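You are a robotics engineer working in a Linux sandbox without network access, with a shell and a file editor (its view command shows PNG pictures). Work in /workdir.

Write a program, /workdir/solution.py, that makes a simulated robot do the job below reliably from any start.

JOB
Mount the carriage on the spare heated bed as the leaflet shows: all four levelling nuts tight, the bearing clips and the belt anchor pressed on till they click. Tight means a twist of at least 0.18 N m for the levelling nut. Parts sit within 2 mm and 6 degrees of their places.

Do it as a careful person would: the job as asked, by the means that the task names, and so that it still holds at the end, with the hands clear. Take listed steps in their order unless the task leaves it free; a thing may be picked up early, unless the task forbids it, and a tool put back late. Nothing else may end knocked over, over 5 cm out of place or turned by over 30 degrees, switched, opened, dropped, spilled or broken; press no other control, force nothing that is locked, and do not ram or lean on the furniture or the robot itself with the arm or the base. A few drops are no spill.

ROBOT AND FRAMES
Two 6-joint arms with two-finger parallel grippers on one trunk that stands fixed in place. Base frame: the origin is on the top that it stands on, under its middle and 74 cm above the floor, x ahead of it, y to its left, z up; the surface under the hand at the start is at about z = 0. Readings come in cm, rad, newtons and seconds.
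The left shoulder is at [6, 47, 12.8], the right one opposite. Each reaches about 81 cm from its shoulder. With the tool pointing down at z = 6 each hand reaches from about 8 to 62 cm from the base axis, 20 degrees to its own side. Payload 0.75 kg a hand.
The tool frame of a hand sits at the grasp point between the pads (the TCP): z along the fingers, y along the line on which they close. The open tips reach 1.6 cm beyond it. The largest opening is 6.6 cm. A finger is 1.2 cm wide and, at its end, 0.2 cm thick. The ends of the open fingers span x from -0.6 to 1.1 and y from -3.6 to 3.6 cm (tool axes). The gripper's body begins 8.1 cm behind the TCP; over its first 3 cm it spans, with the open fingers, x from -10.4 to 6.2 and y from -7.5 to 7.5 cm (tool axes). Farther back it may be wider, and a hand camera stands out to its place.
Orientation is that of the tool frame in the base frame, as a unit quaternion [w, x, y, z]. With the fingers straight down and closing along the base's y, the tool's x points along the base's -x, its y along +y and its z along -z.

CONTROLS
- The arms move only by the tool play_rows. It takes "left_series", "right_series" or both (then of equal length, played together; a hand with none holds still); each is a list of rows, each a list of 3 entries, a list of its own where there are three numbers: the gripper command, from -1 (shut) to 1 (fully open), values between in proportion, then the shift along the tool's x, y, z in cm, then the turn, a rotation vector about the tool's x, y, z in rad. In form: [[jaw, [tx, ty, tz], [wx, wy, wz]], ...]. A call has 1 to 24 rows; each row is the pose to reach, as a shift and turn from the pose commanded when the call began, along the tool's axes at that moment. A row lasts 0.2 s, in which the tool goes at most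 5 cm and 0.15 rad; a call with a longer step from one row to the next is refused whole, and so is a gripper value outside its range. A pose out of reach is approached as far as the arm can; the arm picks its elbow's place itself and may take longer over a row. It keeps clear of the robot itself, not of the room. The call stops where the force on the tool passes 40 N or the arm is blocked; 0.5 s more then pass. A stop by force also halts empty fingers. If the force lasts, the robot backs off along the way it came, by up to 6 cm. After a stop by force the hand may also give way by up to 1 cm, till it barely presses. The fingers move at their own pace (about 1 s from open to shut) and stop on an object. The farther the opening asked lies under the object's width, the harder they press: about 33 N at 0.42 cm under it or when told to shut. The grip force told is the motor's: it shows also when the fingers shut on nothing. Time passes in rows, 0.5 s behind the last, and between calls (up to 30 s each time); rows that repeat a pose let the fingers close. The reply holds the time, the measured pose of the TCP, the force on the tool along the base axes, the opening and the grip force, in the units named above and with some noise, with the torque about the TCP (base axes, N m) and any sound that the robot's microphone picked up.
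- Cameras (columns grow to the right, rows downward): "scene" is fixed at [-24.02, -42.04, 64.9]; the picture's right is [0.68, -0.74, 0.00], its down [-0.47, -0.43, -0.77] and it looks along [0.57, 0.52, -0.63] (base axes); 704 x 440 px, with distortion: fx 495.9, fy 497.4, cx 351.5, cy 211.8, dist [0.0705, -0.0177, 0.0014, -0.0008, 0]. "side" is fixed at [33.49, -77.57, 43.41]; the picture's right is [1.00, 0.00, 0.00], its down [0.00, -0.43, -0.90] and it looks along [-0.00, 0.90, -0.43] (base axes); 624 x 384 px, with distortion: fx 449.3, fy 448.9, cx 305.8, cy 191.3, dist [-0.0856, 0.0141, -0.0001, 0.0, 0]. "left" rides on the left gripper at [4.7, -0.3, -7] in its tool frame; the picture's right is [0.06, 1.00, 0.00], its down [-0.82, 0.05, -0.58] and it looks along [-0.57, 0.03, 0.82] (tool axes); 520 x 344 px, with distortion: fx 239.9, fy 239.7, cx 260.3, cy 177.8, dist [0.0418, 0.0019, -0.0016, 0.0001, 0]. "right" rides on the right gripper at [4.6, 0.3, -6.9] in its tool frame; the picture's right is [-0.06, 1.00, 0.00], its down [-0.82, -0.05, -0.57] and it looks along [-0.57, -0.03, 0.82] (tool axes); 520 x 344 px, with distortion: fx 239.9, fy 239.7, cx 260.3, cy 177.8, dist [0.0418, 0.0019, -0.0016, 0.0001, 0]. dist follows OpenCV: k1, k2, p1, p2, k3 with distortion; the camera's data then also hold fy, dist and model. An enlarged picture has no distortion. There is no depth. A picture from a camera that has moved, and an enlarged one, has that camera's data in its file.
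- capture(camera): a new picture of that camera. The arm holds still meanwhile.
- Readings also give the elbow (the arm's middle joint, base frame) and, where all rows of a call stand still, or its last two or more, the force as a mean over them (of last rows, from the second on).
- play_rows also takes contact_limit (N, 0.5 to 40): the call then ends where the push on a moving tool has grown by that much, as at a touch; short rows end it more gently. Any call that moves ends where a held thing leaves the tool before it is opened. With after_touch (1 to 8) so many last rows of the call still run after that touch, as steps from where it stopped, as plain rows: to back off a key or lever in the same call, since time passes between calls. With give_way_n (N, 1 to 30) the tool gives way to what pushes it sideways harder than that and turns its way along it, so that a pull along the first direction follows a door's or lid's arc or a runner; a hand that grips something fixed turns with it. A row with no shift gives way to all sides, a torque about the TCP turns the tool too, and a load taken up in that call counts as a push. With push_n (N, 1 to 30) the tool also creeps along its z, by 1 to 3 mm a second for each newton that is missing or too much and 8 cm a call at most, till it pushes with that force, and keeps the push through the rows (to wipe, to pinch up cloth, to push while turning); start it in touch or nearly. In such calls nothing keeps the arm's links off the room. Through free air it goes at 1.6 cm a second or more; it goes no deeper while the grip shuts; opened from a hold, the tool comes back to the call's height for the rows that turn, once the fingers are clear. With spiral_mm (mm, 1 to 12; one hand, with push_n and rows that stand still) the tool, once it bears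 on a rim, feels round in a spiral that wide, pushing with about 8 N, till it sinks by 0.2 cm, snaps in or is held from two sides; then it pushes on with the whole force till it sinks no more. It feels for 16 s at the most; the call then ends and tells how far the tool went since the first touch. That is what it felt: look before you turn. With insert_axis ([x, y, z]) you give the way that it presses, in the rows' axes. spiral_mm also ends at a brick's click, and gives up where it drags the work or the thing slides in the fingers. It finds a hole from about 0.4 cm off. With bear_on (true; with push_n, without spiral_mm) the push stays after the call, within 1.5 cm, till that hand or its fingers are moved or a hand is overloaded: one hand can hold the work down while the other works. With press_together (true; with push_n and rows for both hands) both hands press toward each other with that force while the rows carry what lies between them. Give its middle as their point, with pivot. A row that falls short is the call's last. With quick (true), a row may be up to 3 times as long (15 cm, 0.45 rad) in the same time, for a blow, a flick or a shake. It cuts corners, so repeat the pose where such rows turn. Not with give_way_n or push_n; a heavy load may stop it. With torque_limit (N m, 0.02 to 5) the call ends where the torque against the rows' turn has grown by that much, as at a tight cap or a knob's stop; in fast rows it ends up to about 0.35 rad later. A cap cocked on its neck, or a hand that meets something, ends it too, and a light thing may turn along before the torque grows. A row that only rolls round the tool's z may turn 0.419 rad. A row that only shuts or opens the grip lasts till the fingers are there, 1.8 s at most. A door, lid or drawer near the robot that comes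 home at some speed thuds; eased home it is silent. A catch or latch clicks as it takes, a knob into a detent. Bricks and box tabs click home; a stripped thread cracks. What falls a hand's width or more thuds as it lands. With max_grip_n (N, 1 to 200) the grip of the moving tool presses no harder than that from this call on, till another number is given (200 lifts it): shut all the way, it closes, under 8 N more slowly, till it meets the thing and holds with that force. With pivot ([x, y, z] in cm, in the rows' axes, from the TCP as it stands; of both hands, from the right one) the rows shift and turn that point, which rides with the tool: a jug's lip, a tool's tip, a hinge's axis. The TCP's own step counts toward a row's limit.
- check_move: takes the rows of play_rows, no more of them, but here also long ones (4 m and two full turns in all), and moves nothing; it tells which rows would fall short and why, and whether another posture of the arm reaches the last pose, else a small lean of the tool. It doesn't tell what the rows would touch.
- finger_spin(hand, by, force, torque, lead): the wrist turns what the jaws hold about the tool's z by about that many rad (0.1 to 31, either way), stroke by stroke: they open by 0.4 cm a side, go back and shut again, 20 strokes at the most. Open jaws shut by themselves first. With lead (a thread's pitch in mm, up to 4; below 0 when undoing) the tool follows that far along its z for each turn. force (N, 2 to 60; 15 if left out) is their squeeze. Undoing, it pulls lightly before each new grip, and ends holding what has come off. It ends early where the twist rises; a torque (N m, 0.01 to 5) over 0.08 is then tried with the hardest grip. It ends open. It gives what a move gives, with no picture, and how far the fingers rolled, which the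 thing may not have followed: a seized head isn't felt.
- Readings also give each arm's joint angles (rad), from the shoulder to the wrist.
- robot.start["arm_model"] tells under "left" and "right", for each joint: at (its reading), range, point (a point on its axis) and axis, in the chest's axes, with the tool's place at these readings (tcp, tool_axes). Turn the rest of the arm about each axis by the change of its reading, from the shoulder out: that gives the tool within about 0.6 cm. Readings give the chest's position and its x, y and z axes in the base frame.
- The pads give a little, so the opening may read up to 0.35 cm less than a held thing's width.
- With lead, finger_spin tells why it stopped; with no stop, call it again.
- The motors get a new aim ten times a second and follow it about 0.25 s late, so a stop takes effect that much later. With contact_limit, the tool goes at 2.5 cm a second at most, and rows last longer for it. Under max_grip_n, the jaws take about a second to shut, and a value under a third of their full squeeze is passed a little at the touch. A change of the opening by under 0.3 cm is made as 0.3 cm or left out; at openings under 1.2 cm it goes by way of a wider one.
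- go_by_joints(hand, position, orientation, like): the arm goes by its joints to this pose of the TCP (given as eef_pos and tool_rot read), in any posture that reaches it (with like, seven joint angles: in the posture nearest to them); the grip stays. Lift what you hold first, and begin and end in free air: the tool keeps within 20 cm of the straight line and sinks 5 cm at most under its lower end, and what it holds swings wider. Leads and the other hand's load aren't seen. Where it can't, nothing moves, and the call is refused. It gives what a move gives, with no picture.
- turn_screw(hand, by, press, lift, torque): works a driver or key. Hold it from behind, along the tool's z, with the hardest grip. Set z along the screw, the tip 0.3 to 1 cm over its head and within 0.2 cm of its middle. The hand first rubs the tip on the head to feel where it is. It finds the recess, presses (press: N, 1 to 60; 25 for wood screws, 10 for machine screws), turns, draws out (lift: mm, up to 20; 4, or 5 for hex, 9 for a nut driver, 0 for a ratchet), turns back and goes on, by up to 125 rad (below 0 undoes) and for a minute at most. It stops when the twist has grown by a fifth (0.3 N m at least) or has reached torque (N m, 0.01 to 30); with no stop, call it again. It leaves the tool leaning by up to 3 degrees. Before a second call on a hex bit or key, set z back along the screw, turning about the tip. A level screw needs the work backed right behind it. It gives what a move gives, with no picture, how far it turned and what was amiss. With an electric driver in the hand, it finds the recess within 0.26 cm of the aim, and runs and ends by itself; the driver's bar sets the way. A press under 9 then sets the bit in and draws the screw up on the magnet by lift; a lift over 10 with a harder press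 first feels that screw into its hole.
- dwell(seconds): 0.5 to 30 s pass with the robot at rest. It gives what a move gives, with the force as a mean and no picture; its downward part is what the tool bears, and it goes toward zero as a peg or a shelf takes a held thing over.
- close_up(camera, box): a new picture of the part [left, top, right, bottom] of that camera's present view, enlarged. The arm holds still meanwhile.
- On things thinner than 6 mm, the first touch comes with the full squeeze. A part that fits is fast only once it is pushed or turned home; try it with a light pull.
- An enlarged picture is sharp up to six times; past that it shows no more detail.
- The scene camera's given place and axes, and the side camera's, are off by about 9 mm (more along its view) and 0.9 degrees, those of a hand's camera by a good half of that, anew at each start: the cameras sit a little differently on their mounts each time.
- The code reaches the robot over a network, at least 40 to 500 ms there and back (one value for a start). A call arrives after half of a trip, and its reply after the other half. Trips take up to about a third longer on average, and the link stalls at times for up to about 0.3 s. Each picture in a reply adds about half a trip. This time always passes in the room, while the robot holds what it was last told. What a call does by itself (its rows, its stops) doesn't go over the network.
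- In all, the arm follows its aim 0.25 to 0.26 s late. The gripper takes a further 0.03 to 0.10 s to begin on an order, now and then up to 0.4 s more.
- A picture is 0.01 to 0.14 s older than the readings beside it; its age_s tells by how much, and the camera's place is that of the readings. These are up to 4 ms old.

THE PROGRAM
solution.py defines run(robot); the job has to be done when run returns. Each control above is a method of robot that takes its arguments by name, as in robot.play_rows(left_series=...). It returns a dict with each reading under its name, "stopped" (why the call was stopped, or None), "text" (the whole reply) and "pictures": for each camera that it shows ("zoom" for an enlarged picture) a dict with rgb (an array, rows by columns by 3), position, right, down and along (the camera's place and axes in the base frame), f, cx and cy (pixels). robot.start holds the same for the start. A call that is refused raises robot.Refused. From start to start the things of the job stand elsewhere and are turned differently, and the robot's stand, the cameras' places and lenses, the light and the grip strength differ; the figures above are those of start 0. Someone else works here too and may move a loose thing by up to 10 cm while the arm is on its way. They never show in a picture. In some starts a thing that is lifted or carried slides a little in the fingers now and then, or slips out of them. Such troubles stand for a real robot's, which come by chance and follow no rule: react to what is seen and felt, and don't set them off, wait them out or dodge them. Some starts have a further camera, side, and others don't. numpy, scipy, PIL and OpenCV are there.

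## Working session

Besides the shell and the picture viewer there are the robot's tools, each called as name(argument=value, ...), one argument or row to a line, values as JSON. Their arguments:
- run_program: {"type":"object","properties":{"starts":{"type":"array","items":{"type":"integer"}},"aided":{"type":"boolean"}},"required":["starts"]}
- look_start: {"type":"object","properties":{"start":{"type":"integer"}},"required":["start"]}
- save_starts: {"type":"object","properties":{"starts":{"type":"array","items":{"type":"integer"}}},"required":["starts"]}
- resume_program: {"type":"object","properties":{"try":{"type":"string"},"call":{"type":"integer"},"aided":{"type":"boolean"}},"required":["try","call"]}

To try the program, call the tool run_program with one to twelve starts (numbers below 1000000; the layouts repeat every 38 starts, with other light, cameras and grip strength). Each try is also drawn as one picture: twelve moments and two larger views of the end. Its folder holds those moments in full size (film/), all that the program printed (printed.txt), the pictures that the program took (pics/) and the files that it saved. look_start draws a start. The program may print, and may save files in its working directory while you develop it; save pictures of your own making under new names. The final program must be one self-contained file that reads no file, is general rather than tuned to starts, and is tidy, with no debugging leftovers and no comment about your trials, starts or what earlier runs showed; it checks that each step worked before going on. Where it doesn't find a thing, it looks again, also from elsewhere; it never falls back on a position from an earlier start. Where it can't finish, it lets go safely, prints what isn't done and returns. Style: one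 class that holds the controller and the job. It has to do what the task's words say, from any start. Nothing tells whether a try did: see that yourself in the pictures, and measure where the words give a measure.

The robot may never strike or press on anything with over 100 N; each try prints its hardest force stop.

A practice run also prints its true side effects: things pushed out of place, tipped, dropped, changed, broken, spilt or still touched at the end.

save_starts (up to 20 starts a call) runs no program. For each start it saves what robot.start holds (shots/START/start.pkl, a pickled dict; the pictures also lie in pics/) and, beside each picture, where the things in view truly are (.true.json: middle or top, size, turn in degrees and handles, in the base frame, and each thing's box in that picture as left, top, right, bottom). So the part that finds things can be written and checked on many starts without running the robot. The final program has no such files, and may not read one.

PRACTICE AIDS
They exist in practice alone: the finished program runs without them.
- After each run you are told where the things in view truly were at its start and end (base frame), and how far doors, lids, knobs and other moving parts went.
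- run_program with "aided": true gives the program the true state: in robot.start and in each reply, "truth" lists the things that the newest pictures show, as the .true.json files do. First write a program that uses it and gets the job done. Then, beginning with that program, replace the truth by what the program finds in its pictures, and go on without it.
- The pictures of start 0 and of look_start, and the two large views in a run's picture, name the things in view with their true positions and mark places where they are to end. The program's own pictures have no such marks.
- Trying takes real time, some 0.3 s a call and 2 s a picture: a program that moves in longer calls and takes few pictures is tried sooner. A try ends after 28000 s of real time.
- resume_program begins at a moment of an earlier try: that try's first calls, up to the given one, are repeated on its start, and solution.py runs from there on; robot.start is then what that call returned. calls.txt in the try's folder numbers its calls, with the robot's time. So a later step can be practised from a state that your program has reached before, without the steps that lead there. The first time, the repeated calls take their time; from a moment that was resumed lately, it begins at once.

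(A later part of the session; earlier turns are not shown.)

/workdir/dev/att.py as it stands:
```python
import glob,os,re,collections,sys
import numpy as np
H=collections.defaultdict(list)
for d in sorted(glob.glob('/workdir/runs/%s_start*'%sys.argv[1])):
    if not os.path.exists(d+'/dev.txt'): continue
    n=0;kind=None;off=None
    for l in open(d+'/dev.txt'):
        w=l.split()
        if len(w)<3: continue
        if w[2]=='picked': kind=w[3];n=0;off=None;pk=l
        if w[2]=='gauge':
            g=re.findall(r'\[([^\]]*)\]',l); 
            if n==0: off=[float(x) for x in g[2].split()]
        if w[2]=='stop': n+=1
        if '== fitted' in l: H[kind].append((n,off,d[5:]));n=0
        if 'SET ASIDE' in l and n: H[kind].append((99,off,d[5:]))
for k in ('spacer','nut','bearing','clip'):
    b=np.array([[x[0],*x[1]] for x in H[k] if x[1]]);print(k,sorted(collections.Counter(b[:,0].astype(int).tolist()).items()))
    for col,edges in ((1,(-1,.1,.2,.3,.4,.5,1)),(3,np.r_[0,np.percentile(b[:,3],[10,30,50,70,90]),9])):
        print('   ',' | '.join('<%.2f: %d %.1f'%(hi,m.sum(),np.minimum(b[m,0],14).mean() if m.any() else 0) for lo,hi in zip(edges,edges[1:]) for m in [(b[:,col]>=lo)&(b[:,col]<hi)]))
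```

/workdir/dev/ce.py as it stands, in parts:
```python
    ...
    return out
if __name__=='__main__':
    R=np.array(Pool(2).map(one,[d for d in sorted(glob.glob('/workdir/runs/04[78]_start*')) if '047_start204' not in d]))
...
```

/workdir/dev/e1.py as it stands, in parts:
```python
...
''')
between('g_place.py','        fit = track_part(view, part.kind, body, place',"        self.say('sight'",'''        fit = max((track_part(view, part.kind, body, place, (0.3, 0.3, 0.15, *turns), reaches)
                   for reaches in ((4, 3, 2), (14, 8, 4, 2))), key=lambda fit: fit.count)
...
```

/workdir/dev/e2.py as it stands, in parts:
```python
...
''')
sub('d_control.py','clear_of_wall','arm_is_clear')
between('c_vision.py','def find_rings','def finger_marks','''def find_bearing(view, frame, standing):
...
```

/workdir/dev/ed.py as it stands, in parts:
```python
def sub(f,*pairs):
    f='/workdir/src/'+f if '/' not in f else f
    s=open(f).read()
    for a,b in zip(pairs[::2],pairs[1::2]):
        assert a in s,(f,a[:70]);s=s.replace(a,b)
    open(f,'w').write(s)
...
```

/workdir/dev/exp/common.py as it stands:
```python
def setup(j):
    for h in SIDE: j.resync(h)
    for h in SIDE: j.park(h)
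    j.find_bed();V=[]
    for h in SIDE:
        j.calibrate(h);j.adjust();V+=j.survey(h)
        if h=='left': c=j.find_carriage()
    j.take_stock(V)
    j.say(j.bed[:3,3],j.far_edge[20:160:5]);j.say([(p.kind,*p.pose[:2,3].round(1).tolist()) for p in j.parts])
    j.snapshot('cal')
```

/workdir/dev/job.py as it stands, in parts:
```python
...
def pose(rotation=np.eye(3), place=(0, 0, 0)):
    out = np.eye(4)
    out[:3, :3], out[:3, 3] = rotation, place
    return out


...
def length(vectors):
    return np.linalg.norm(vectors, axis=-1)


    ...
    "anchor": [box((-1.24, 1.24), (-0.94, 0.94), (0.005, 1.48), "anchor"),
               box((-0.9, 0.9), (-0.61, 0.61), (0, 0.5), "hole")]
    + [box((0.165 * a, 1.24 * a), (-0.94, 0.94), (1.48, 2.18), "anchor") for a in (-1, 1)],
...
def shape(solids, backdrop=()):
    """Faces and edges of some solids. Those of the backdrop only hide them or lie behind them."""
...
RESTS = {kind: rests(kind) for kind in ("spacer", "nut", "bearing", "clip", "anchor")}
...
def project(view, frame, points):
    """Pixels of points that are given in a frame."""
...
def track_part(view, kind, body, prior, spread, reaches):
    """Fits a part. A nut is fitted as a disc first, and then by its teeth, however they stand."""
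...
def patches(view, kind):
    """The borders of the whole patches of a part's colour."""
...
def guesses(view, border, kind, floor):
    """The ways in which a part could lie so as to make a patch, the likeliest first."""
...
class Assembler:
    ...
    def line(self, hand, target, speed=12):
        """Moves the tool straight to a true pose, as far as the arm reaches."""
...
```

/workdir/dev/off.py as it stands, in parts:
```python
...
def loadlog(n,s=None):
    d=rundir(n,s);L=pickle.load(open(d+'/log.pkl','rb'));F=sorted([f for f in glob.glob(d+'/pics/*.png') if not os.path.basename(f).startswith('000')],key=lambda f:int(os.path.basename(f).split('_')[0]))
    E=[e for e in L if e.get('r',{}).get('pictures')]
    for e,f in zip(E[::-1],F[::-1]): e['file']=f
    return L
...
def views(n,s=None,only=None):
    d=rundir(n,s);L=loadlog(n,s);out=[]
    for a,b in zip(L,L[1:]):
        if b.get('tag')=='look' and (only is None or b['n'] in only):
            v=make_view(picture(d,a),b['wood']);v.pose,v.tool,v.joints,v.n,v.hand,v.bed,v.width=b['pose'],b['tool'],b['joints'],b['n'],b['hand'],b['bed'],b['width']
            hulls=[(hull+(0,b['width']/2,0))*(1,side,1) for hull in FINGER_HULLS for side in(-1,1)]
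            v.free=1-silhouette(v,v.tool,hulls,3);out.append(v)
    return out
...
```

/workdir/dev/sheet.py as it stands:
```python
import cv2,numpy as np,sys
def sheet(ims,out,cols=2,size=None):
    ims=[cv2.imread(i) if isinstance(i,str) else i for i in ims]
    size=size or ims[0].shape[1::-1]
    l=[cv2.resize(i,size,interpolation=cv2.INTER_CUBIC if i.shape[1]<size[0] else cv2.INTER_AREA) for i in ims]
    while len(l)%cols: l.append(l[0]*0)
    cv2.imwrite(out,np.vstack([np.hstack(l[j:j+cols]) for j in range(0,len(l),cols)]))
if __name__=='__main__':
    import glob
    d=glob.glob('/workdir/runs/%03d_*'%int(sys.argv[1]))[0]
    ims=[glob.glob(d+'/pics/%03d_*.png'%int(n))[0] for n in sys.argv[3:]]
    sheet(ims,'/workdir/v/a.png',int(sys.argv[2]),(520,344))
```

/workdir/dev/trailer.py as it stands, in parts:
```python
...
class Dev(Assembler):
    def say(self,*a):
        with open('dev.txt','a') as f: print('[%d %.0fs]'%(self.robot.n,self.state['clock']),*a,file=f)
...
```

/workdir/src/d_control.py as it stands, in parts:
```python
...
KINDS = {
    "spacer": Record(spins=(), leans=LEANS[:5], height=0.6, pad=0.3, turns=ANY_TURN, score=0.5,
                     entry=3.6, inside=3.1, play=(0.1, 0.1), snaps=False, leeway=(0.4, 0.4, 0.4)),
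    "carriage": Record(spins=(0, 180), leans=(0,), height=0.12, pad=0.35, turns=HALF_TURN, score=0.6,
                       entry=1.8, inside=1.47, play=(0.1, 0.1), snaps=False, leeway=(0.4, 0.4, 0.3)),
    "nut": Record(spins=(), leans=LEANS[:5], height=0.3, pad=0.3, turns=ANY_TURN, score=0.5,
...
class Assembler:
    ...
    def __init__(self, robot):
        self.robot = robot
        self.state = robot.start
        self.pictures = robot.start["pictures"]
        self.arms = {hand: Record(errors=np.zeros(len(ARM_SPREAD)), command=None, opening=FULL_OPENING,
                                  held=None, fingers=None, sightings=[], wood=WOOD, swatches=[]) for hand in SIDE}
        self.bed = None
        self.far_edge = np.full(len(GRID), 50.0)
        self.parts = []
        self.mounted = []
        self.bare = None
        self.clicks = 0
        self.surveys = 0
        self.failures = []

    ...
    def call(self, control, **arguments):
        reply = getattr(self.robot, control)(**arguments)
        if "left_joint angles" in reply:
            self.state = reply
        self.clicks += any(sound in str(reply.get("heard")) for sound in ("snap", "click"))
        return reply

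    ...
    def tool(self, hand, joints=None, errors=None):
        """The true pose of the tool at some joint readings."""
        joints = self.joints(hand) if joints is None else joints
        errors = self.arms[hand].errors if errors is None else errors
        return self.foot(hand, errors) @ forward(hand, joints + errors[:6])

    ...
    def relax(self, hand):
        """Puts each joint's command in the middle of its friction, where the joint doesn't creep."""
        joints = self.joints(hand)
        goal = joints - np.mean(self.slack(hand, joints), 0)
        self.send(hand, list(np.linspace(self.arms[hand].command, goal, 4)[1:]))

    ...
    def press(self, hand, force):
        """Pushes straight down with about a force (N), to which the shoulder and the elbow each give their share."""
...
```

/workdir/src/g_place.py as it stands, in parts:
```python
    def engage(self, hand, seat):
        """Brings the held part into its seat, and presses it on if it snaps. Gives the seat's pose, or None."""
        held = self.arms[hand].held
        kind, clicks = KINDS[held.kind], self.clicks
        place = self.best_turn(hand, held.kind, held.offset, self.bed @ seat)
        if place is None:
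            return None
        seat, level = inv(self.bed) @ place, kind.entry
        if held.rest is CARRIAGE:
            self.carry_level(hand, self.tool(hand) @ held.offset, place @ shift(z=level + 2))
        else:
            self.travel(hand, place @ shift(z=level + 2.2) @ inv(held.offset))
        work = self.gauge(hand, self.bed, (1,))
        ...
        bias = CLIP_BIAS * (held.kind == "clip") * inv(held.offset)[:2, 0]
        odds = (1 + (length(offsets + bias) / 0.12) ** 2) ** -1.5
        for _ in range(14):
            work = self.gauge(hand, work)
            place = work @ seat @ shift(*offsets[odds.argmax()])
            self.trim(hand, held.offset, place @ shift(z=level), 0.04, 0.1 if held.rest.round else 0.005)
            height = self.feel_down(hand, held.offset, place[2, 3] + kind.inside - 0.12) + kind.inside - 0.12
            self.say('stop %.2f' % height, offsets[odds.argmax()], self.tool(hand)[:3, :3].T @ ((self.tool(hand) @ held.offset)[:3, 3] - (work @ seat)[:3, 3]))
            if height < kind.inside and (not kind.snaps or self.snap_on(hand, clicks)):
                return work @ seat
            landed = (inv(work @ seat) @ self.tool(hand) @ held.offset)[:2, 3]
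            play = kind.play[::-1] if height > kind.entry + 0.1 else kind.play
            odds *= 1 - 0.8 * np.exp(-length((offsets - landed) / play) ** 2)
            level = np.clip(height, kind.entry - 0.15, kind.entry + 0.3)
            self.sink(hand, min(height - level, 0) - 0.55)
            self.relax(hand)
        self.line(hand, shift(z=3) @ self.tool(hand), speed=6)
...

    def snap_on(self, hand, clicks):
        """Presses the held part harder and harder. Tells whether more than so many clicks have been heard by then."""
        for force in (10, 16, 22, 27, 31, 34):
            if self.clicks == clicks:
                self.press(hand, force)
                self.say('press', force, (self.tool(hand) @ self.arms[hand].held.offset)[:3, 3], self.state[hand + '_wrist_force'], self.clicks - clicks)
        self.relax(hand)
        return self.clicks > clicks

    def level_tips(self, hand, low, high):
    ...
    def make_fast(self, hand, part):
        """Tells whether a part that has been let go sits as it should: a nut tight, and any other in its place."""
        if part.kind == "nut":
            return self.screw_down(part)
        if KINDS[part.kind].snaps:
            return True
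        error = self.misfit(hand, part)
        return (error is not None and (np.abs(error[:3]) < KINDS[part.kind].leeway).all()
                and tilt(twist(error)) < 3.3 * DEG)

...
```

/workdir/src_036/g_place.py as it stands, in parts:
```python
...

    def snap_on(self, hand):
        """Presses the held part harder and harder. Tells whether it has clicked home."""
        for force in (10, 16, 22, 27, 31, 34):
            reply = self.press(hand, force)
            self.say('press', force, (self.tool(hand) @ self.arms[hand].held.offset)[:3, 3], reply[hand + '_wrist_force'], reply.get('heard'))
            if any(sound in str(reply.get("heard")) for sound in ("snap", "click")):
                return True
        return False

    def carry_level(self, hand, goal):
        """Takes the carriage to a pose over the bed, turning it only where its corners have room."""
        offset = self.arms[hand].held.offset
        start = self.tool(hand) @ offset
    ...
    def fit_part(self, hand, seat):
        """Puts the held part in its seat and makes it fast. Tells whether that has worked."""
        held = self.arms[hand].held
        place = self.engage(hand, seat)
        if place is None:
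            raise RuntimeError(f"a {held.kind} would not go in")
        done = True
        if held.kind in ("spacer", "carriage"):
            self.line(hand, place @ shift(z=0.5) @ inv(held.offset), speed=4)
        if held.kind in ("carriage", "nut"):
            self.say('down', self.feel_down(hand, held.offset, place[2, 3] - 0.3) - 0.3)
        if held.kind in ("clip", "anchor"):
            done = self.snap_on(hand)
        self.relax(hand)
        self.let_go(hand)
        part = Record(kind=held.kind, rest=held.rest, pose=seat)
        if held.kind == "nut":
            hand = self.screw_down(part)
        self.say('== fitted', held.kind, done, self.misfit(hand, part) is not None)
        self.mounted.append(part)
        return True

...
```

```bash
cd /workdir/dev && cat > an.py <<'EOF'
from off import *
L=loadlog(49,221);ims=[]
for v in views(49,221,[1950,1952,1994,2003]):
    fits=[e for e in L if e.get('tag')=='fit' and e['view']==v.n]
    f=max(fits,key=lambda e:e['score']*e['count'])
    # rectified top face
    g=np.stack(np.meshgrid(np.arange(-1.5,1.5,.006),np.arange(-1.2,1.2,.006)),-1)
    P=np.concatenate([g,np.full(g.shape[:2]+(1,),2.18)],-1)
    px=project(v,f['pose'],P.reshape(-1,3)).reshape(*g.shape).astype(np.float32)
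    im=cv2.remap(v.image[...,::-1].astype(np.float32),px[...,0],px[...,1],cv2.INTER_CUBIC).clip(0,255)
    im=(255*(im/255)**.55).astype(np.uint8)
    for x in (-1.24,-.9,-.8,.8,.9,1.24): cv2.line(im,(int((x+1.5)/.006),190),(int((x+1.5)/.006),210),(0,255,255),1)
    for y in (-.94,-.6,-.5,.5,.6,.94): cv2.line(im,(240,int((y+1.2)/.006)),(260,int((y+1.2)/.006)),(0,255,255),1)
    ims.append(im)
sheet(ims,'/workdir/v/a.png',2)
EOF
python an.py
```

```text
(no output)
```

View /workdir/v/a.png

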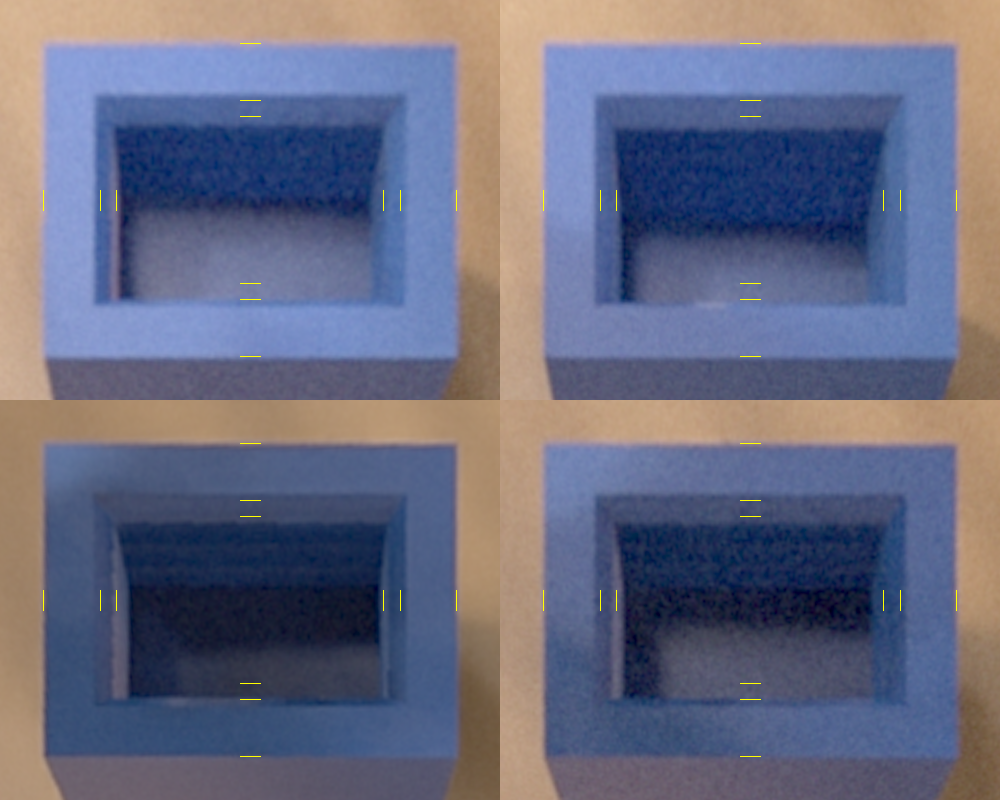

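```bash
cd /workdir && sed -i 's/box((-0.9, 0.9), (-0.61, 0.61), (0, 0.5), "hole")/box((-0.927, 0.927), (-0.625, 0.625), (0, 0.5), "hole")/' src/b_shapes.py && cat src/[a-z]_*.py > dev/job.py && sed -n 330,406p src/c_vision.py && cd dev && cat > an2.py <<'EOF'
from off import *
import job
def run(n,s,calls,kind):
    L=loadlog(n,s)
    for v in views(n,s,calls):
        fits=[e for e in L if e.get('tag')=='fit' and e['view']==v.n]
        f=max(fits,key=lambda e:e['score']*e['count'])
        starts=[g for b in patches(v,kind) for g in guesses(v,b,kind,0.1) if length(g.pose[:2,3]-f['pose'][:2,3])<2]
        out=[]
        for g in starts:
            fit=track_part(v,kind,g.rest.body,g.pose,(0.5,0.5,0.07,0.004,0.004,0.3),(10,6,3,2))
            out.append('%d:%.2f/%d=%d'%([r is g.rest for r in RESTS[kind]].index(True),fit.score,fit.count,fit.score*fit.count))
        print(n,s,v.n,'  '.join(out))
if __name__=='__main__':
    run(49,221,[1946,1950,1952,1987,1992,1994,2001,2003,2047,2052,2054,2061,2107,2112,2114,2121],'anchor')
    import re
    for s in range(222,232):
        t=open('/workdir/runs/049_start%d/dev.txt'%s).read()
        m=int(re.findall(r'\[(\d+) \d+s\] picked anchor',t)[0])
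        calls=[e['n'] for e in loadlog(49,s) if e.get('tag')=='look' and e['n']<m][-2:]
        run(49,s,calls,'anchor')
EOF
OMP_NUM_THREADS=1 python an2.py
```

```text
    patch = cv2.dilate(paint([border]), np.ones((int(scale / 2) * 2 + 1,) * 2))
    for _ in range(2):
        covered = paint([cv2.convexHull(project(view, frame, hull).astype(np.float32))[:, 0] for hull in rest.hulls])
        ends = to_level(view, [centre(patch), centre(covered)], frame[2, 3] + rest.size[2] / 2)
        frame = shift(*ends[0] - ends[1]) @ frame
    return frame, (patch & covered).sum() / (patch | covered).sum()


def guesses(view, border, kind, floor):
    """The ways in which a part could lie so as to make a patch, the likeliest first."""
    middle = to_level(view, [border.mean(0)], floor + 0.8)[0]
    depth = apply(inv(view.pose), middle)[2]
    pixel_area = depth ** 3 / view.focal[0] ** 2 / length(middle - view.pose[:3, 3])
    area = (cv2.contourArea(border) + len(border) / 2) * pixel_area
    if not (5 < area < 14 if kind == "nut" else 1.3 < area < 9):
        return []
    found = []
    for rest in RESTS[kind]:
        lopsided = kind in ("clip", "anchor") and rest.righted is RESTS[kind][0]
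        for first in (0, 180)[:1 + lopsided]:
            angles = [0] if rest.round else np.arange(first, first + 180, 12) * DEG
            fits = [overlap(view, border, rest, shift(*middle[:2], floor) @ turn(Z, angle)) for angle in angles]
            frame, share = max(fits, key=lambda fit: fit[1])
            found.append(Record(kind=kind, rest=rest, pose=frame, share=share))
    return sorted(found, key=lambda guess: -guess.share)


def stands_alone(view, border):
    """Whether a patch is surrounded by bare table or paper."""
    ring = (border - border.mean(0)) * 1.3 + 4 * unit(border - border.mean(0)) + border.mean(0)
    u, v = np.round(ring[shows(view, ring)]).astype(int).T
    return (hue_mask(view, "wood") | paper_mask(view))[v, u].sum() > 0.55 * len(u)


def far_edge(views, nearest):
    """For each y of GRID, the x at which a leaflet stands on the table, at nearest or beyond."""
    cells = level_grid(GRID)
    votes = np.zeros(cells.shape[:2])
    for view in views:
        pixels, green = project(view, np.eye(4), cells), view.image[..., 1]
        pale = hue_mask(view, "bearing") & (green > 0.7 * np.median(green[view.free > 0]))
        pale = cv2.morphologyEx(pale & view.unknown, cv2.MORPH_OPEN, np.ones((3, 3)))
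        votes += shows(view, pixels) * sample(pale - 2.0 * hue_mask(view, "wood"), pixels)
    blocked = cv2.morphologyEx((votes > 0).astype(np.uint8), cv2.MORPH_CLOSE, np.ones((3, 5)))
    blocked = cv2.morphologyEx(blocked & (votes > -3), cv2.MORPH_OPEN, np.ones((1, 9)))
    blocked[GRID < nearest], blocked[-1] = 0, 1
    return cv2.erode(GRID[blocked.argmax(0)][None] - 0.5, np.ones((1, 5)))[0]


def rough_carriage(view, height):
    """The level pose at a height in which the carriage's plate best covers the dark and grey pixels of a picture."""
    axis, near = np.arange(-20, 80, 0.5), level_grid(np.arange(-15, 15.1, 0.5))
    pixels = project(view, shift(z=height), level_grid(axis))
    red = cv2.GaussianBlur(view.image[..., 0], (0, 0), 1)
    dark = red < (0.4 + 0.35 * hue_mask(view, "bearing")) * np.percentile(red[view.free > 0], 75)
    votes = (shows(view, pixels) * sample(2 * dark.astype(np.float32) - 1, pixels)).astype(np.float32)
    best = -np.inf, None
    for angle in np.arange(0, 180, 3) * DEG:
        x, y, _ = np.abs(apply(turn(Z, -angle), near)).transpose(2, 0, 1)
        plate = (x < 11.1) & (y < 8.6) & ((y > 6.4) | (x < 6.9) & ((x > 3.5) | (y < 1.4)))
        around = (x < 12.6) & (y < 10.1) & ~plate
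        scores = cv2.filter2D(votes, -1, plate / plate.sum() - around / around.sum(), borderType=cv2.BORDER_CONSTANT)
        if scores.max() > best[0]:
            i, j = np.unravel_index(scores.argmax(), scores.shape)
            best = scores.max(), shift(axis[i], axis[j], height) @ turn(Z, angle)
    return best[1]


def bare_table(views):
    """The cells of GRID that the pictures show to be bare wood."""
    cells = level_grid(GRID)
    votes = np.zeros(cells.shape[:2])
    for view in views:
        pixels = project(view, np.eye(4), cells)
        votes += shows(view, pixels) * sample(hue_mask(view, "wood") - np.float32(0.4), pixels)
    return votes > 0
49 221 1946 3:0.89/210=186  0:0.70/130=91  1:0.35/72=25  1:0.35/78=27  2:0.50/88=44  2:0.26/46=11
49 221 1950 3:0.90/218=196  0:0.74/145=107  1:0.30/60=17  1:0.26/58=14  2:0.23/41=9  2:0.20/37=7
49 221 1952 3:0.89/251=223  0:0.64/162=103  1:0.32/77=25  1:0.24/59=14  2:0.14/30=4  2:0.21/45=9
49 221 1987 3:0.94/210=197  0:0.72/135=97  1:0.35/65=22  1:0.29/59=16  2:0.52/83=42  2:0.52/83=42
49 221 1992 3:0.88/186=163  0:0.73/115=84  1:0.29/58=16  1:0.34/63=21  2:0.12/19=2  2:0.09/14=1
49 221 1994 3:0.73/190=138  0:0.63/121=75  1:0.24/51=11  1:0.21/50=10  2:0.39/74=28  2:0.21/40=8
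49 221 2001 3:0.85/202=172  0:0.74/130=96  1:0.31/70=21  1:0.33/68=22  2:0.50/87=43  2:0.50/87=43
49 221 2003 0:0.65/135=87  3:0.78/217=168  1:0.26/64=16  1:0.23/52=12  2:0.10/22=2  2:0.22/47=10
49 221 2047 3:0.92/206=190  0:0.66/130=85  1:0.37/69=25  1:0.30/62=18  2:0.51/83=42  2:0.52/84=43
49 221 2052 3:0.88/187=164  0:0.75/119=89  1:0.33/60=19  1:0.29/58=16  2:0.14/19=2  2:0.20/32=6
49 221 2054 3:0.76/198=150  0:0.67/129=86  1:0.20/48=9  1:0.23/49=11  2:0.23/43=9  2:0.16/31=5
49 221 2061 2:0.52/101=52  0:0.70/149=104  2:0.49/95=46  3:0.92/230=210  1:0.35/63=21  1:0.17/31=5
49 221 2107 3:0.91/201=183  0:0.65/127=82  1:0.36/67=24  1:0.29/59=17  2:0.51/82=42  2:0.50/80=40
49 221 2112 3:0.91/195=176  0:0.76/122=93  1:0.28/51=14  1:0.27/54=14  2:0.08/13=1  2:0.13/21=2
49 221 2114 3:0.79/204=160  0:0.67/129=86  1:0.24/52=12  1:0.21/50=10  2:0.19/35=6  2:0.40/75=29
49 221 2121 2:0.48/93=44  2:0.46/88=40  3:0.92/231=211  0:0.69/147=101  1:0.13/22=2  1:0.20/36=7
49 222 1454 0:0.98/195=192  3:0.61/136=82  2:0.54/105=57  2:0.53/104=54  1:0.22/32=7  1:0.60/106=63
49 222 1456 3:0.70/171=119  0:0.94/218=205  2:0.54/133=71  2:0.53/122=64  1:0.53/111=58  1:0.48/100=48
49 223 1647 0:0.74/130=96  3:0.49/115=56  1:0.34/76=25  1:0.27/54=14  2:0.32/56=17  2:0.22/39=8
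49 223 1649 0:0.72/186=133  3:0.57/163=93  1:0.24/66=16  1:0.44/107=47  2:0.21/46=9  2:0.25/55=13
49 224 1568 3:0.59/123=72  0:0.88/137=120  1:0.42/84=35  1:0.35/62=21  2:0.37/60=22  2:0.32/52=16
49 224 1570 3:0.64/159=102  0:0.91/169=154  1:0.30/65=19  1:0.40/81=32  2:0.37/70=25  2:0.38/72=27
49 225 1468 0:0.75/134=100  3:0.51/87=44  2:0.25/45=11  2:0.37/68=25  1:0.29/50=14  1:0.24/40=9
49 225 1470 0:0.88/225=198  2:0.38/84=31  3:0.60/151=90  2:0.40/89=35  1:0.25/45=11  1:0.25/52=13
49 226 1560 0:0.75/161=120  3:0.56/136=76  1:0.32/71=22  1:0.20/33=6  2:0.37/65=24  2:0.29/51=14
49 226 1562 0:0.80/207=164  3:0.61/175=106  1:0.25/60=15  1:0.25/65=16  2:0.26/56=14  2:0.25/55=13
49 227 1532 3:0.65/143=92  0:0.84/171=144  2:0.44/82=35  2:0.49/94=46  1:0.53/95=50  1:0.47/85=39
49 227 1534 0:0.64/155=98  3:0.51/131=66  2:0.31/66=20  2:0.39/90=35  1:0.21/36=7  1:0.21/43=8
49 228 1483 0:0.99/108=107  3:0.56/87=48  2:0.25/22=5  2:0.46/41=18  1:0.39/41=16  1:0.38/41=15
49 228 1487 3:0.64/175=112  0:0.88/213=186  2:0.50/120=59  2:0.50/129=64  1:0.25/52=12  1:0.19/41=7
49 229 1607 0:0.88/205=181  3:0.67/161=108  2:0.44/88=38  2:0.51/106=54  1:0.55/108=59  1:0.43/83=35
49 229 1609 0:0.81/197=159  3:0.65/176=115  2:0.42/101=42  2:0.38/96=36  1:0.41/89=36  1:0.45/98=44
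49 230 1415 0:0.83/138=114  3:0.58/130=75  1:0.44/91=40  1:0.36/68=24  2:0.21/35=7  2:0.27/46=12
49 230 1418 3:0.64/172=109  0:0.85/189=160  2:0.57/123=69  2:0.43/95=41  1:0.21/41=8  1:0.26/51=13
49 231 1486 3:0.59/100=59  2:0.50/91=45  0:0.85/128=108  2:0.37/54=19  1:0.32/54=17  1:0.54/91=49
49 231 1488 0:0.86/187=160  2:0.27/56=14  3:0.56/146=81  2:0.50/103=51  1:0.53/102=53  1:0.51/100=51
```

```bash
cd /workdir && cp -r src src_049 && cat dev/ed.py && head -30 src/a_geometry.py && cat mk.sh clean.sh && cd dev && cat > e_fix.py <<'EOF'
from ed import *
sub('d_control.py', '        self.clicks = 0\n', '        self.snapped = False\n',
    '''        self.clicks += any(sound in str(reply.get("heard")) for sound in ("snap", "click"))
''', '''        for sound in re.findall("snap|click|pop", str(reply.get("heard"))):
            self.snapped = sound != "pop"
''')
sub('g_place.py', '        kind, clicks = KINDS[held.kind], self.clicks\n', '        kind, self.snapped = KINDS[held.kind], False\n',
    'self.snap_on(hand, clicks)', 'self.snap_on(hand)',
    '''    def snap_on(self, hand, clicks):
        """Presses the held part harder and harder. Tells whether more than so many clicks have been heard by then."""
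        for force in (10, 16, 22, 27, 31, 34):
            if self.clicks == clicks:
                self.press(hand, force)
                self.say('press', force, (self.tool(hand) @ self.arms[hand].held.offset)[:3, 3], self.state[hand + '_wrist_force'], self.clicks - clicks)
        self.relax(hand)
        return self.clicks > clicks
''', '''    def snap_on(self, hand):
        """Presses the held part harder and harder until it clicks, and then home. Tells whether it stays on."""
        for force in (10, 16, 22, 27, 31, 34):
            self.press(hand, force)
            self.say('press', force, (self.tool(hand) @ self.arms[hand].held.offset)[:3, 3], self.state[hand + '_wrist_force'], self.snapped)
            if self.snapped:
                self.press(hand, force - 5)
                self.say('home', force, (self.tool(hand) @ self.arms[hand].held.offset)[:3, 3], self.state[hand + '_wrist_force'], self.snapped)
                break
        self.relax(hand)
        return self.snapped
''', '''        if KINDS[part.kind].snaps:
            return True
''', '''        if KINDS[part.kind].snaps:
            return self.snapped
''')
EOF
python e_fix.py
```

```text
def sub(f,*pairs):
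    f='/workdir/src/'+f if '/' not in f else f
    s=open(f).read()
    for a,b in zip(pairs[::2],pairs[1::2]):
        assert a in s,(f,a[:70]);s=s.replace(a,b)
    open(f,'w').write(s)
def between(f,a,b,new):
    f='/workdir/src/'+f if '/' not in f else f
    s=open(f).read();i=s.index(a);j=len(s) if b is None else s.index(b,i+1)
    open(f,'w').write(s[:i]+new+s[j:])
"""Mounts the carriage set on the spare heated bed, in the order of the leaflet.

Lengths are in cm, angles in rad, and poses are 4 x 4 matrices. Both arms first calibrate
themselves on the bed. Every part is then found, gripped and guided home by fitting its
outline in the pictures of the hand cameras.
"""
from itertools import product
from types import SimpleNamespace as Record

import cv2
import numpy as np
from scipy.optimize import least_squares
from scipy.spatial.transform import Rotation

# ---------------------------------------------------------------------------------- poses

X, Y, Z = 0, 1, 2
DEG = np.pi / 180
CORNERS = [(-1, -1), (1, 1), (-1, 1), (1, -1)]


def pose(rotation=np.eye(3), place=(0, 0, 0)):
    out = np.eye(4)
    out[:3, :3], out[:3, 3] = rotation, place
    return out


def shift(x=0, y=0, z=0):
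    return pose(place=(x, y, z))

#!/bin/bash
cd /workdir; cat src/[a-z]_*.py > dev/job.py; cat dev/job.py dev/trailer.py dev/exp/common.py dev/exp/$1.py > solution.py; python -c "import ast;ast.parse(open('solution.py').read())"; wc -l dev/job.py
#!/bin/bash
cd /workdir; cat src/[a-z]_*.py | grep -v '^ *self\.say(' > solution.py
printf '\n\ndef run(robot):\n    Assembler(robot).work()\n' >> solution.py
python -c "import solution" && wc -l solution.py; grep -n 'say\|traceback' solution.py
```

```bash
cd /workdir && awk -F'[][ ]' '$2>=520 && $2<=640' runs/049_start221/dev.txt | grep -v "trim\|feel" | cut -c1-170; python dev/drift.py 049 spacer nut bearing clip | tail -20; python dev/att.py 049
```

```text
[536 984s] tighten [ 0.06  0.01  0.02  0.04 -0.05 -0.02  0.02  0.02 -0.02 -0.02] 0.05 0.0009999999999998899 3.24 1.0672150118825985
[539 988s] sight nut 0.52/159 [ -0.03   0.12   0.59  -1.07   0.52 -90.13]
[540 990s]   grip [0.12 0.   2.44] 3.27
[542 992s] sight nut 0.80/247 [ -0.05   0.1    0.73  -0.57   1.61 -90.12]
[548 1002s]   grip [ 0.34 -0.07  1.88] 3.3
[548 1002s] RIDING [ 0.02 -0.07  0.62]
[559 1016s] sight nut 0.80/246 [ -0.11   0.1    0.75  -0.63   1.46 -90.12]
[581 1050s]   grip [ 0.85 -0.02  2.01] 3.3
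[581 1050s] RIDING [0.04 0.06 0.64]
[594 1069s] sight nut 0.77/241 [ -0.09   0.     0.84  -0.82   1.16 -90.12]
[596 1073s]   grip [ 0.36 -0.03  2.13] 3.3
[596 1073s] RIDING [ 0.   -0.04  0.73]
[603 1083s] sight nut 0.78/242 [ -0.19   0.09   0.73  -0.43   1.62 -90.12]
[604 1086s]   grip [ 0.34 -0.02  2.13] 3.3
[604 1086s] RIDING [ 0.1  -0.15  0.62]
[622 1113s] sight nut 0.79/239 [ -0.04   0.08   0.19  -0.64   0.3  -90.13]
[635 1133s]   grip [0.44 0.02 2.18] 3.3
[637 1139s] stroke False [0.03 0.02 2.1 ] 2.69 3.18 [0.23, -0.49, 0.05]
spacer
 lean -20 7 median [ 0.02  0.   -0.06 -0.04 -0.06] sd [0.11 0.07 0.04 0.14 0.2 ] tries 1.3
 lean -10 13 median [ 0.01  0.   -0.03  0.02  0.01] sd [0.07 0.05 0.07 0.07 0.04] tries 1.2
 lean 0 28 median [-0.01 -0.   -0.01  0.05  0.02] sd [0.09 0.08 0.06 0.14 0.08] tries 1.4
  049_start221 left 0 [0.22 0.   2.22] 3.39(0.17) 3.41(0.18) 2.96(0.18)
  049_start229 right 0 [0.18 0.   2.26] 3.65(-0.09) 3.59(-0.07) 3.67(-0.11) 3.70(-0.14) 2.93(-0.18)
  049_start231 left 0 [0.28 0.   2.33] 3.40(0.12) 3.46(0.10) 3.03(0.09)
nut
 lean -20 5 median [ 0.01 -0.01  0.07  0.05  0.03] sd [0.08 0.03 0.01 0.12 0.09] tries 1.8
 lean -10 17 median [0.01 0.   0.04 0.02 0.01] sd [0.05 0.02 0.02 0.05 0.05] tries 1.2
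 lean 0 25 median [-0.02  0.    0.04  0.02  0.03] sd [0.08 0.03 0.03 0.08 0.05] tries 1.2
 lean 10 1 median [0.05 0.04 0.04 0.12 0.01] sd [0. 0. 0. 0. 0.] tries 1.0
bearing
 lean -10 12 median [ 0.01  0.   -0.02  0.01  0.  ] sd [0.02 0.01 0.02 0.04 0.05] tries 1.5
 lean 0 35 median [ 0.    0.   -0.01 -0.01  0.02] sd [0.04 0.01 0.02 0.06 0.03] tries 1.6
 lean 10 2 median [ 0.06 -0.02 -0.01  0.03 -0.01] sd [0.05 0.04 0.   0.01 0.  ] tries 1.0
clip
 lean 0 48 median [-0.   -0.02 -0.   -0.02  0.  ] sd [0.05 0.03 0.03 0.05 0.05] tries 1.7
spacer [(1, 39), (2, 6), (3, 2), (5, 1)]
    <0.10: 2 1.0 | <0.20: 7 1.4 | <0.30: 10 1.6 | <0.40: 9 1.1 | <0.50: 7 1.1 | <1.00: 13 1.2
    <2.12: 5 1.2 | <2.23: 10 1.4 | <2.30: 9 1.1 | <2.43: 9 1.3 | <2.52: 10 1.4 | <9.00: 5 1.2
nut [(1, 40), (2, 5), (3, 2), (5, 1)]
    <0.10: 3 1.7 | <0.20: 7 1.0 | <0.30: 12 1.6 | <0.40: 16 1.2 | <0.50: 9 1.1 | <1.00: 1 1.0
    <1.86: 4 1.5 | <1.93: 11 1.0 | <1.98: 8 1.4 | <2.05: 10 1.4 | <2.17: 10 1.0 | <9.00: 5 1.8
bearing [(1, 35), (2, 8), (3, 3), (5, 1), (8, 1)]
    <0.10: 0 0.0 | <0.20: 1 1.0 | <0.30: 10 2.2 | <0.40: 11 1.5 | <0.50: 18 1.3 | <1.00: 8 1.4
    <2.16: 4 1.0 | <2.26: 9 1.7 | <2.32: 10 1.2 | <2.35: 8 1.2 | <2.40: 11 1.7 | <9.00: 6 2.2
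clip [(1, 30), (2, 9), (3, 5), (4, 3), (6, 1)]
    <0.10: 1 4.0 | <0.20: 8 1.6 | <0.30: 21 1.6 | <0.40: 11 2.1 | <0.50: 7 1.1 | <1.00: 0 0.0
    <2.30: 5 2.6 | <2.34: 10 1.5 | <2.42: 9 1.6 | <2.46: 7 1.9 | <2.50: 12 1.1 | <9.00: 5 2.6
```

```bash
cd /workdir && sed -i 's/self.press(hand, force - 5)/self.press(hand, force)/' src/g_place.py && sed -i 's/^from itertools import product/import re\nfrom itertools import product/' src/a_geometry.py && awk -F'[][ ]' '$2>=465 && $2<=548' runs/049_start221/dev.txt | cut -c1-150; cd dev; python g.py 049 221 500 540 right | cut -c1-150
```

```text
[466 873s] sight nut 0.85/246 [ -0.6    0.53   0.04   0.34   0.08 -90.13]
[466 873s]   trim [-1.25 -0.41  0.04]
[467 876s]   trim [ 0.45 -0.01 -0.35]
[468 878s]   trim [ 0.07 -0.06 -0.32]
[469 880s]   grip [0.57 0.29 1.74] 3.18
[471 882s] sight nut 0.78/241 [ -0.34   0.33   0.09   0.5    0.74 -90.13]
[471 882s]   trim [ 0.55  0.12 -0.01]
[472 885s]   trim [-0.   -0.03  0.13]
[482 901s]   feel 0.02 0.00 [42.86 -2.  ] [-3.2, -3.6, -0.4]
[486 907s]   grip [0.23 0.16 2.1 ] 3.21
[489 912s] stroke True [0.52 0.37 2.07] -1.97 3.18 [-0.19, 0.11, -0.09]
[493 917s] sight nut 0.78/251 [ -0.08   0.1    0.11   0.34   0.62 -90.13]
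[493 917s]   trim [ 0.35 -0.19  0.03]
[494 920s]   trim [ 0.08 -0.09 -0.1 ]
[495 921s]   trim [-0.03 -0.11  0.06]
[499 928s]   feel 0.09 0.14 [43.09 -1.53] [-2.7, -1.7, -2.1]
[500 929s]   feel 0.49 0.68 [43.07 -1.55] [1.1, 1.3, 1.1]
[501 930s]   feel -0.40 0.00 [42.98 -1.65] [4.6, 4.6, -0.3]
[510 944s]   feel 0.95 0.16 [43.04 -1.67] [2.5, 2.9, 2.2]
[511 946s]   feel 0.78 0.14 [43.06 -1.7 ] [-0.2, 1.0, 1.4]
[512 947s]   feel 0.53 0.03 [43.04 -1.7 ] [-5.1, -6.1, -0.5]
[513 948s]   feel 0.20 0.00 [43.07 -1.67] [3.0, 4.2, 1.4]
[514 949s]   feel -0.00 0.00 [43.07 -1.64] [4.2, 3.1, 1.1]
[516 952s]   grip [ 0.17 -0.02  2.02] 3.27
[536 984s] tighten [ 0.06  0.01  0.02  0.04 -0.05 -0.02  0.02  0.02 -0.02 -0.02] 0.05 0.0009999999999998899 3.24 1.0672150118825985
[539 988s] sight nut 0.52/159 [ -0.03   0.12   0.59  -1.07   0.52 -90.13]
[539 988s]   trim [-0.08  0.04 -0.  ]
[540 990s]   grip [0.12 0.   2.44] 3.27
[542 992s] sight nut 0.80/247 [ -0.05   0.1    0.73  -0.57   1.61 -90.12]
[542 992s]   trim [-0.07  0.03  0.01]
[544 996s]   feel 0.48 0.00 [43.05 -1.51] [2.4, 4.2, 1.9]
[545 997s]   feel 0.39 0.06 [43.1  -1.51] [2.8, 4.0, 1.5]
[546 999s]   feel 0.04 0.00 [43.01 -1.57] [-5.3, -6.8, -0.3]
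[548 1002s]   grip [ 0.34 -0.07  1.88] 3.3
[548 1002s] RIDING [ 0.02 -0.07  0.62]
500 play_rows 928.8 [42.66, -2.43, 6.11] [1.1, 1.3, 1.1] 4.98 0.2 [ 0.88  1.12  0.    0.27  0.01  1.82 -2.7 ] None None
501 play_rows 930.0 [42.58, -2.52, 5.23] [4.6, 4.6, -0.3] 4.98 0.1 [ 0.88  1.11  0.    0.31  0.01  1.8  -2.7 ] None None
502 play_rows 931.5 [42.57, -2.53, 5.19] [7.0, 7.5, 3.8] 5.01 0.6 [ 0.88  1.08  0.    0.38  0.01  1.76 -2.7 ] None None
503 play_rows 933.2 [42.63, -2.49, 7.66] [3.8, 5.4, -1.1] 4.98 0.1 [ 0.88  1.03  0.    0.39  0.01  1.76 -2.7 ] None None
504 play_rows 934.6 [42.73, -2.4, 8.02] [4.2, 4.5, 1.6] 4.98 0.0 [ 0.88  1.03  0.    0.39  0.01  1.76 -2.7 ] None None
505 play_rows 936.3 [42.5, -2.65, 5.5] [-6.6, -8.2, -1.3] 4.98 0.1 [ 0.88  1.07  0.    0.39  0.01  1.76 -2.7 ] None None
506 play_rows 937.9 [42.45, -2.69, 5.26] [4.2, 6.2, 1.7] 5.01 0.2 [ 0.88  1.06  0.    0.41  0.01  1.75 -2.7 ] None None
507 play_rows 939.6 [42.63, -2.53, 6.23] [0.2, 0.4, -4.2] 4.98 0.1 [ 0.88  1.08  0.    0.34  0.01  1.78 -2.7 ] None None
508 play_rows 941.1 [42.62, -2.54, 6.59] [0.5, 0.8, 0.0] 4.98 0.0 [ 0.88  1.05  0.    0.38  0.01  1.76 -2.7 ] None None
509 play_rows 942.8 [42.61, -2.55, 6.55] [3.1, 4.6, 1.9] 4.98 0.0 [ 0.88  1.05  0.    0.39  0.01  1.75 -2.7 ] None None
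510 play_rows 944.2 [42.6, -2.58, 6.56] [2.5, 2.9, 2.2] 4.98 0.1 [ 0.88  1.05  0.    0.39  0.01  1.76 -2.7 ] None None
511 play_rows 945.5 [42.63, -2.61, 6.39] [-0.2, 1.0, 1.4] 4.98 0.0 [ 0.88  1.05  0.    0.39  0.01  1.76 -2.7 ] None None
512 play_rows 946.8 [42.63, -2.58, 6.15] [-5.1, -6.1, -0.5] 4.98 0.1 [ 0.88  1.1   0.    0.31  0.01  1.81 -2.7 ] None None
513 play_rows 948.0 [42.65, -2.55, 5.82] [3.0, 4.2, 1.4] 4.98 0.1 [ 0.88  1.09  0.    0.33  0.01  1.79 -2.7 ] None None
514 play_rows 949.3 [42.65, -2.53, 5.62] [4.2, 3.1, 1.1] 4.98 0.0 [ 0.88  1.09  0.    0.35  0.01  1.78 -2.7 ] None None
515 play_rows 950.8 [42.64, -2.53, 5.67] [1.0, 0.7, 0.8] 4.98 0.0 [ 0.88  1.1   0.    0.33  0.01  1.79 -2.7 ] None None
516 play_rows 952.5 [42.6, -2.47, 5.58] [6.2, 6.7, 4.8] 3.27 32.6 [ 0.88  1.08  0.    0.36  0.01  1.77 -2.7 ] None None
517 play_rows 954.0 [42.6, -2.46, 5.57] [6.3, 7.3, 2.5] 3.27 33.2 [ 0.88  1.08  0.    0.37  0.01  1.76 -2.59] None None
518 play_rows 955.7 [42.6, -2.46, 5.58] [6.8, 7.0, 1.9] 3.27 33.1 [ 0.88  1.08  0.    0.37  0.01  1.76 -2.59] None None
519 play_rows 957.1 [42.61, -2.42, 5.59] [1.3, 1.9, 0.9] 3.27 33.1 [ 0.88  1.08  0.    0.36  0.01  1.77 -2.47] None None
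520 play_rows 958.8 [42.6, -2.42, 5.59] [-0.1, 1.8, 0.7] 3.27 32.7 [ 0.88  1.08  0.    0.36  0.01  1.77 -2.47] None None
521 play_rows 960.2 [42.57, -2.45, 5.57] [8.3, 8.5, 5.0] 3.27 32.8 [ 0.88  1.07  0.    0.39  0.01  1.75 -2.35] None None
522 play_rows 961.9 [42.57, -2.45, 5.57] [6.8, 8.9, 2.7] 3.27 33.0 [ 0.88  1.07  0.    0.39  0.01  1.75 -2.35] None None
523 play_rows 963.4 [42.57, -2.44, 5.56] [7.8, 9.4, 3.7] 3.27 33.1 [ 0.88  1.06  0.    0.39  0.01  1.75 -2.23] None None
524 play_rows 965.2 [42.57, -2.44, 5.56] [7.2, 8.4, 2.0] 3.27 33.1 [ 0.88  1.06  0.    0.4   0.01  1.75 -2.23] None None
525 play_rows 966.6 [42.54, -2.37, 5.93] [5.9, 6.4, 0.4] 3.27 32.6 [ 0.88  1.07  0.    0.37  0.01  1.76 -2.1 ] None None
526 play_rows 968.3 [42.53, -2.37, 5.88] [4.5, 6.6, -0.2] 3.27 33.0 [ 0.88  1.07  0.    0.37  0.01  1.76 -2.1 ] None None
527 play_rows 969.8 [42.46, -2.44, 5.69] [-5.9, -6.5, -4.3] 3.27 33.0 [ 0.88  1.09  0.    0.34  0.01  1.79 -1.98] None None
528 play_rows 971.5 [42.54, -2.31, 5.95] [3.9, 4.4, -0.5] 3.27 33.5 [ 0.88  1.08  0.    0.35  0.01  1.78 -1.98] None None
529 play_rows 972.9 [42.55, -2.35, 5.56] [5.6, 7.5, 0.8] 3.24 32.7 [ 0.88  1.07  0.    0.39  0.01  1.75 -1.87] None None
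530 play_rows 974.6 [42.55, -2.35, 5.57] [5.4, 6.5, 0.3] 3.24 33.1 [ 0.88  1.07  0.    0.39  0.01  1.75 -1.87] None None
531 play_rows 976.1 [42.58, -2.32, 5.69] [2.8, 3.6, -4.2] 3.24 32.9 [ 0.88  1.07  0.    0.37  0.01  1.76 -1.75] None None
532 play_rows 977.7 [42.58, -2.32, 5.69] [1.6, 2.6, -3.2] 3.24 32.8 [ 0.88  1.07  0.    0.37  0.01  1.76 -1.75] None None
533 play_rows 979.2 [42.54, -2.29, 5.92] [1.8, 4.7, -2.3] 3.24 32.9 [ 0.88  1.08  0.    0.35  0.01  1.77 -1.62] None None
534 play_rows 981.0 [42.56, -2.28, 5.91] [1.6, 1.2, -2.3] 3.24 32.8 [ 0.88  1.08  0.    0.34  0.01  1.77 -1.62] None None
535 play_rows 982.4 [42.52, -2.29, 6.22] [-1.6, -2.0, -1.9] 3.24 33.3 [ 0.88  1.06  0.    0.37  0.01  1.76 -1.5 ] None None
536 play_rows 984.1 [42.52, -2.29, 6.22] [-2.3, -1.1, -1.2] 3.24 32.9 [ 0.88  1.06  0.    0.37  0.01  1.76 -1.5 ] None None
537 play_rows 985.6 [42.45, -2.38, 6.36] [0.7, 1.3, 1.2] 5.04 0.0 [ 0.88  1.07  0.    0.36  0.01  1.77 -1.5 ] None None
538 play_rows 987.5 [42.51, -2.5, 5.99] [-2.8, -3.9, -1.1] 5.04 0.0 [ 0.88  1.06  0.    0.38  0.01  1.76 -2.7 ] None None
539 close_up None None None None None [0] None None
540 play_rows 990.4 [42.59, -2.4, 6.47] [-2.8, -2.0, 1.6] 3.27 32.8 [ 0.88  1.04  0.    0.4   0.01  1.75 -2.7 ] None None
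```

```bash
cd /workdir && ./mk.sh full
```

```text
1902 dev/job.py
```

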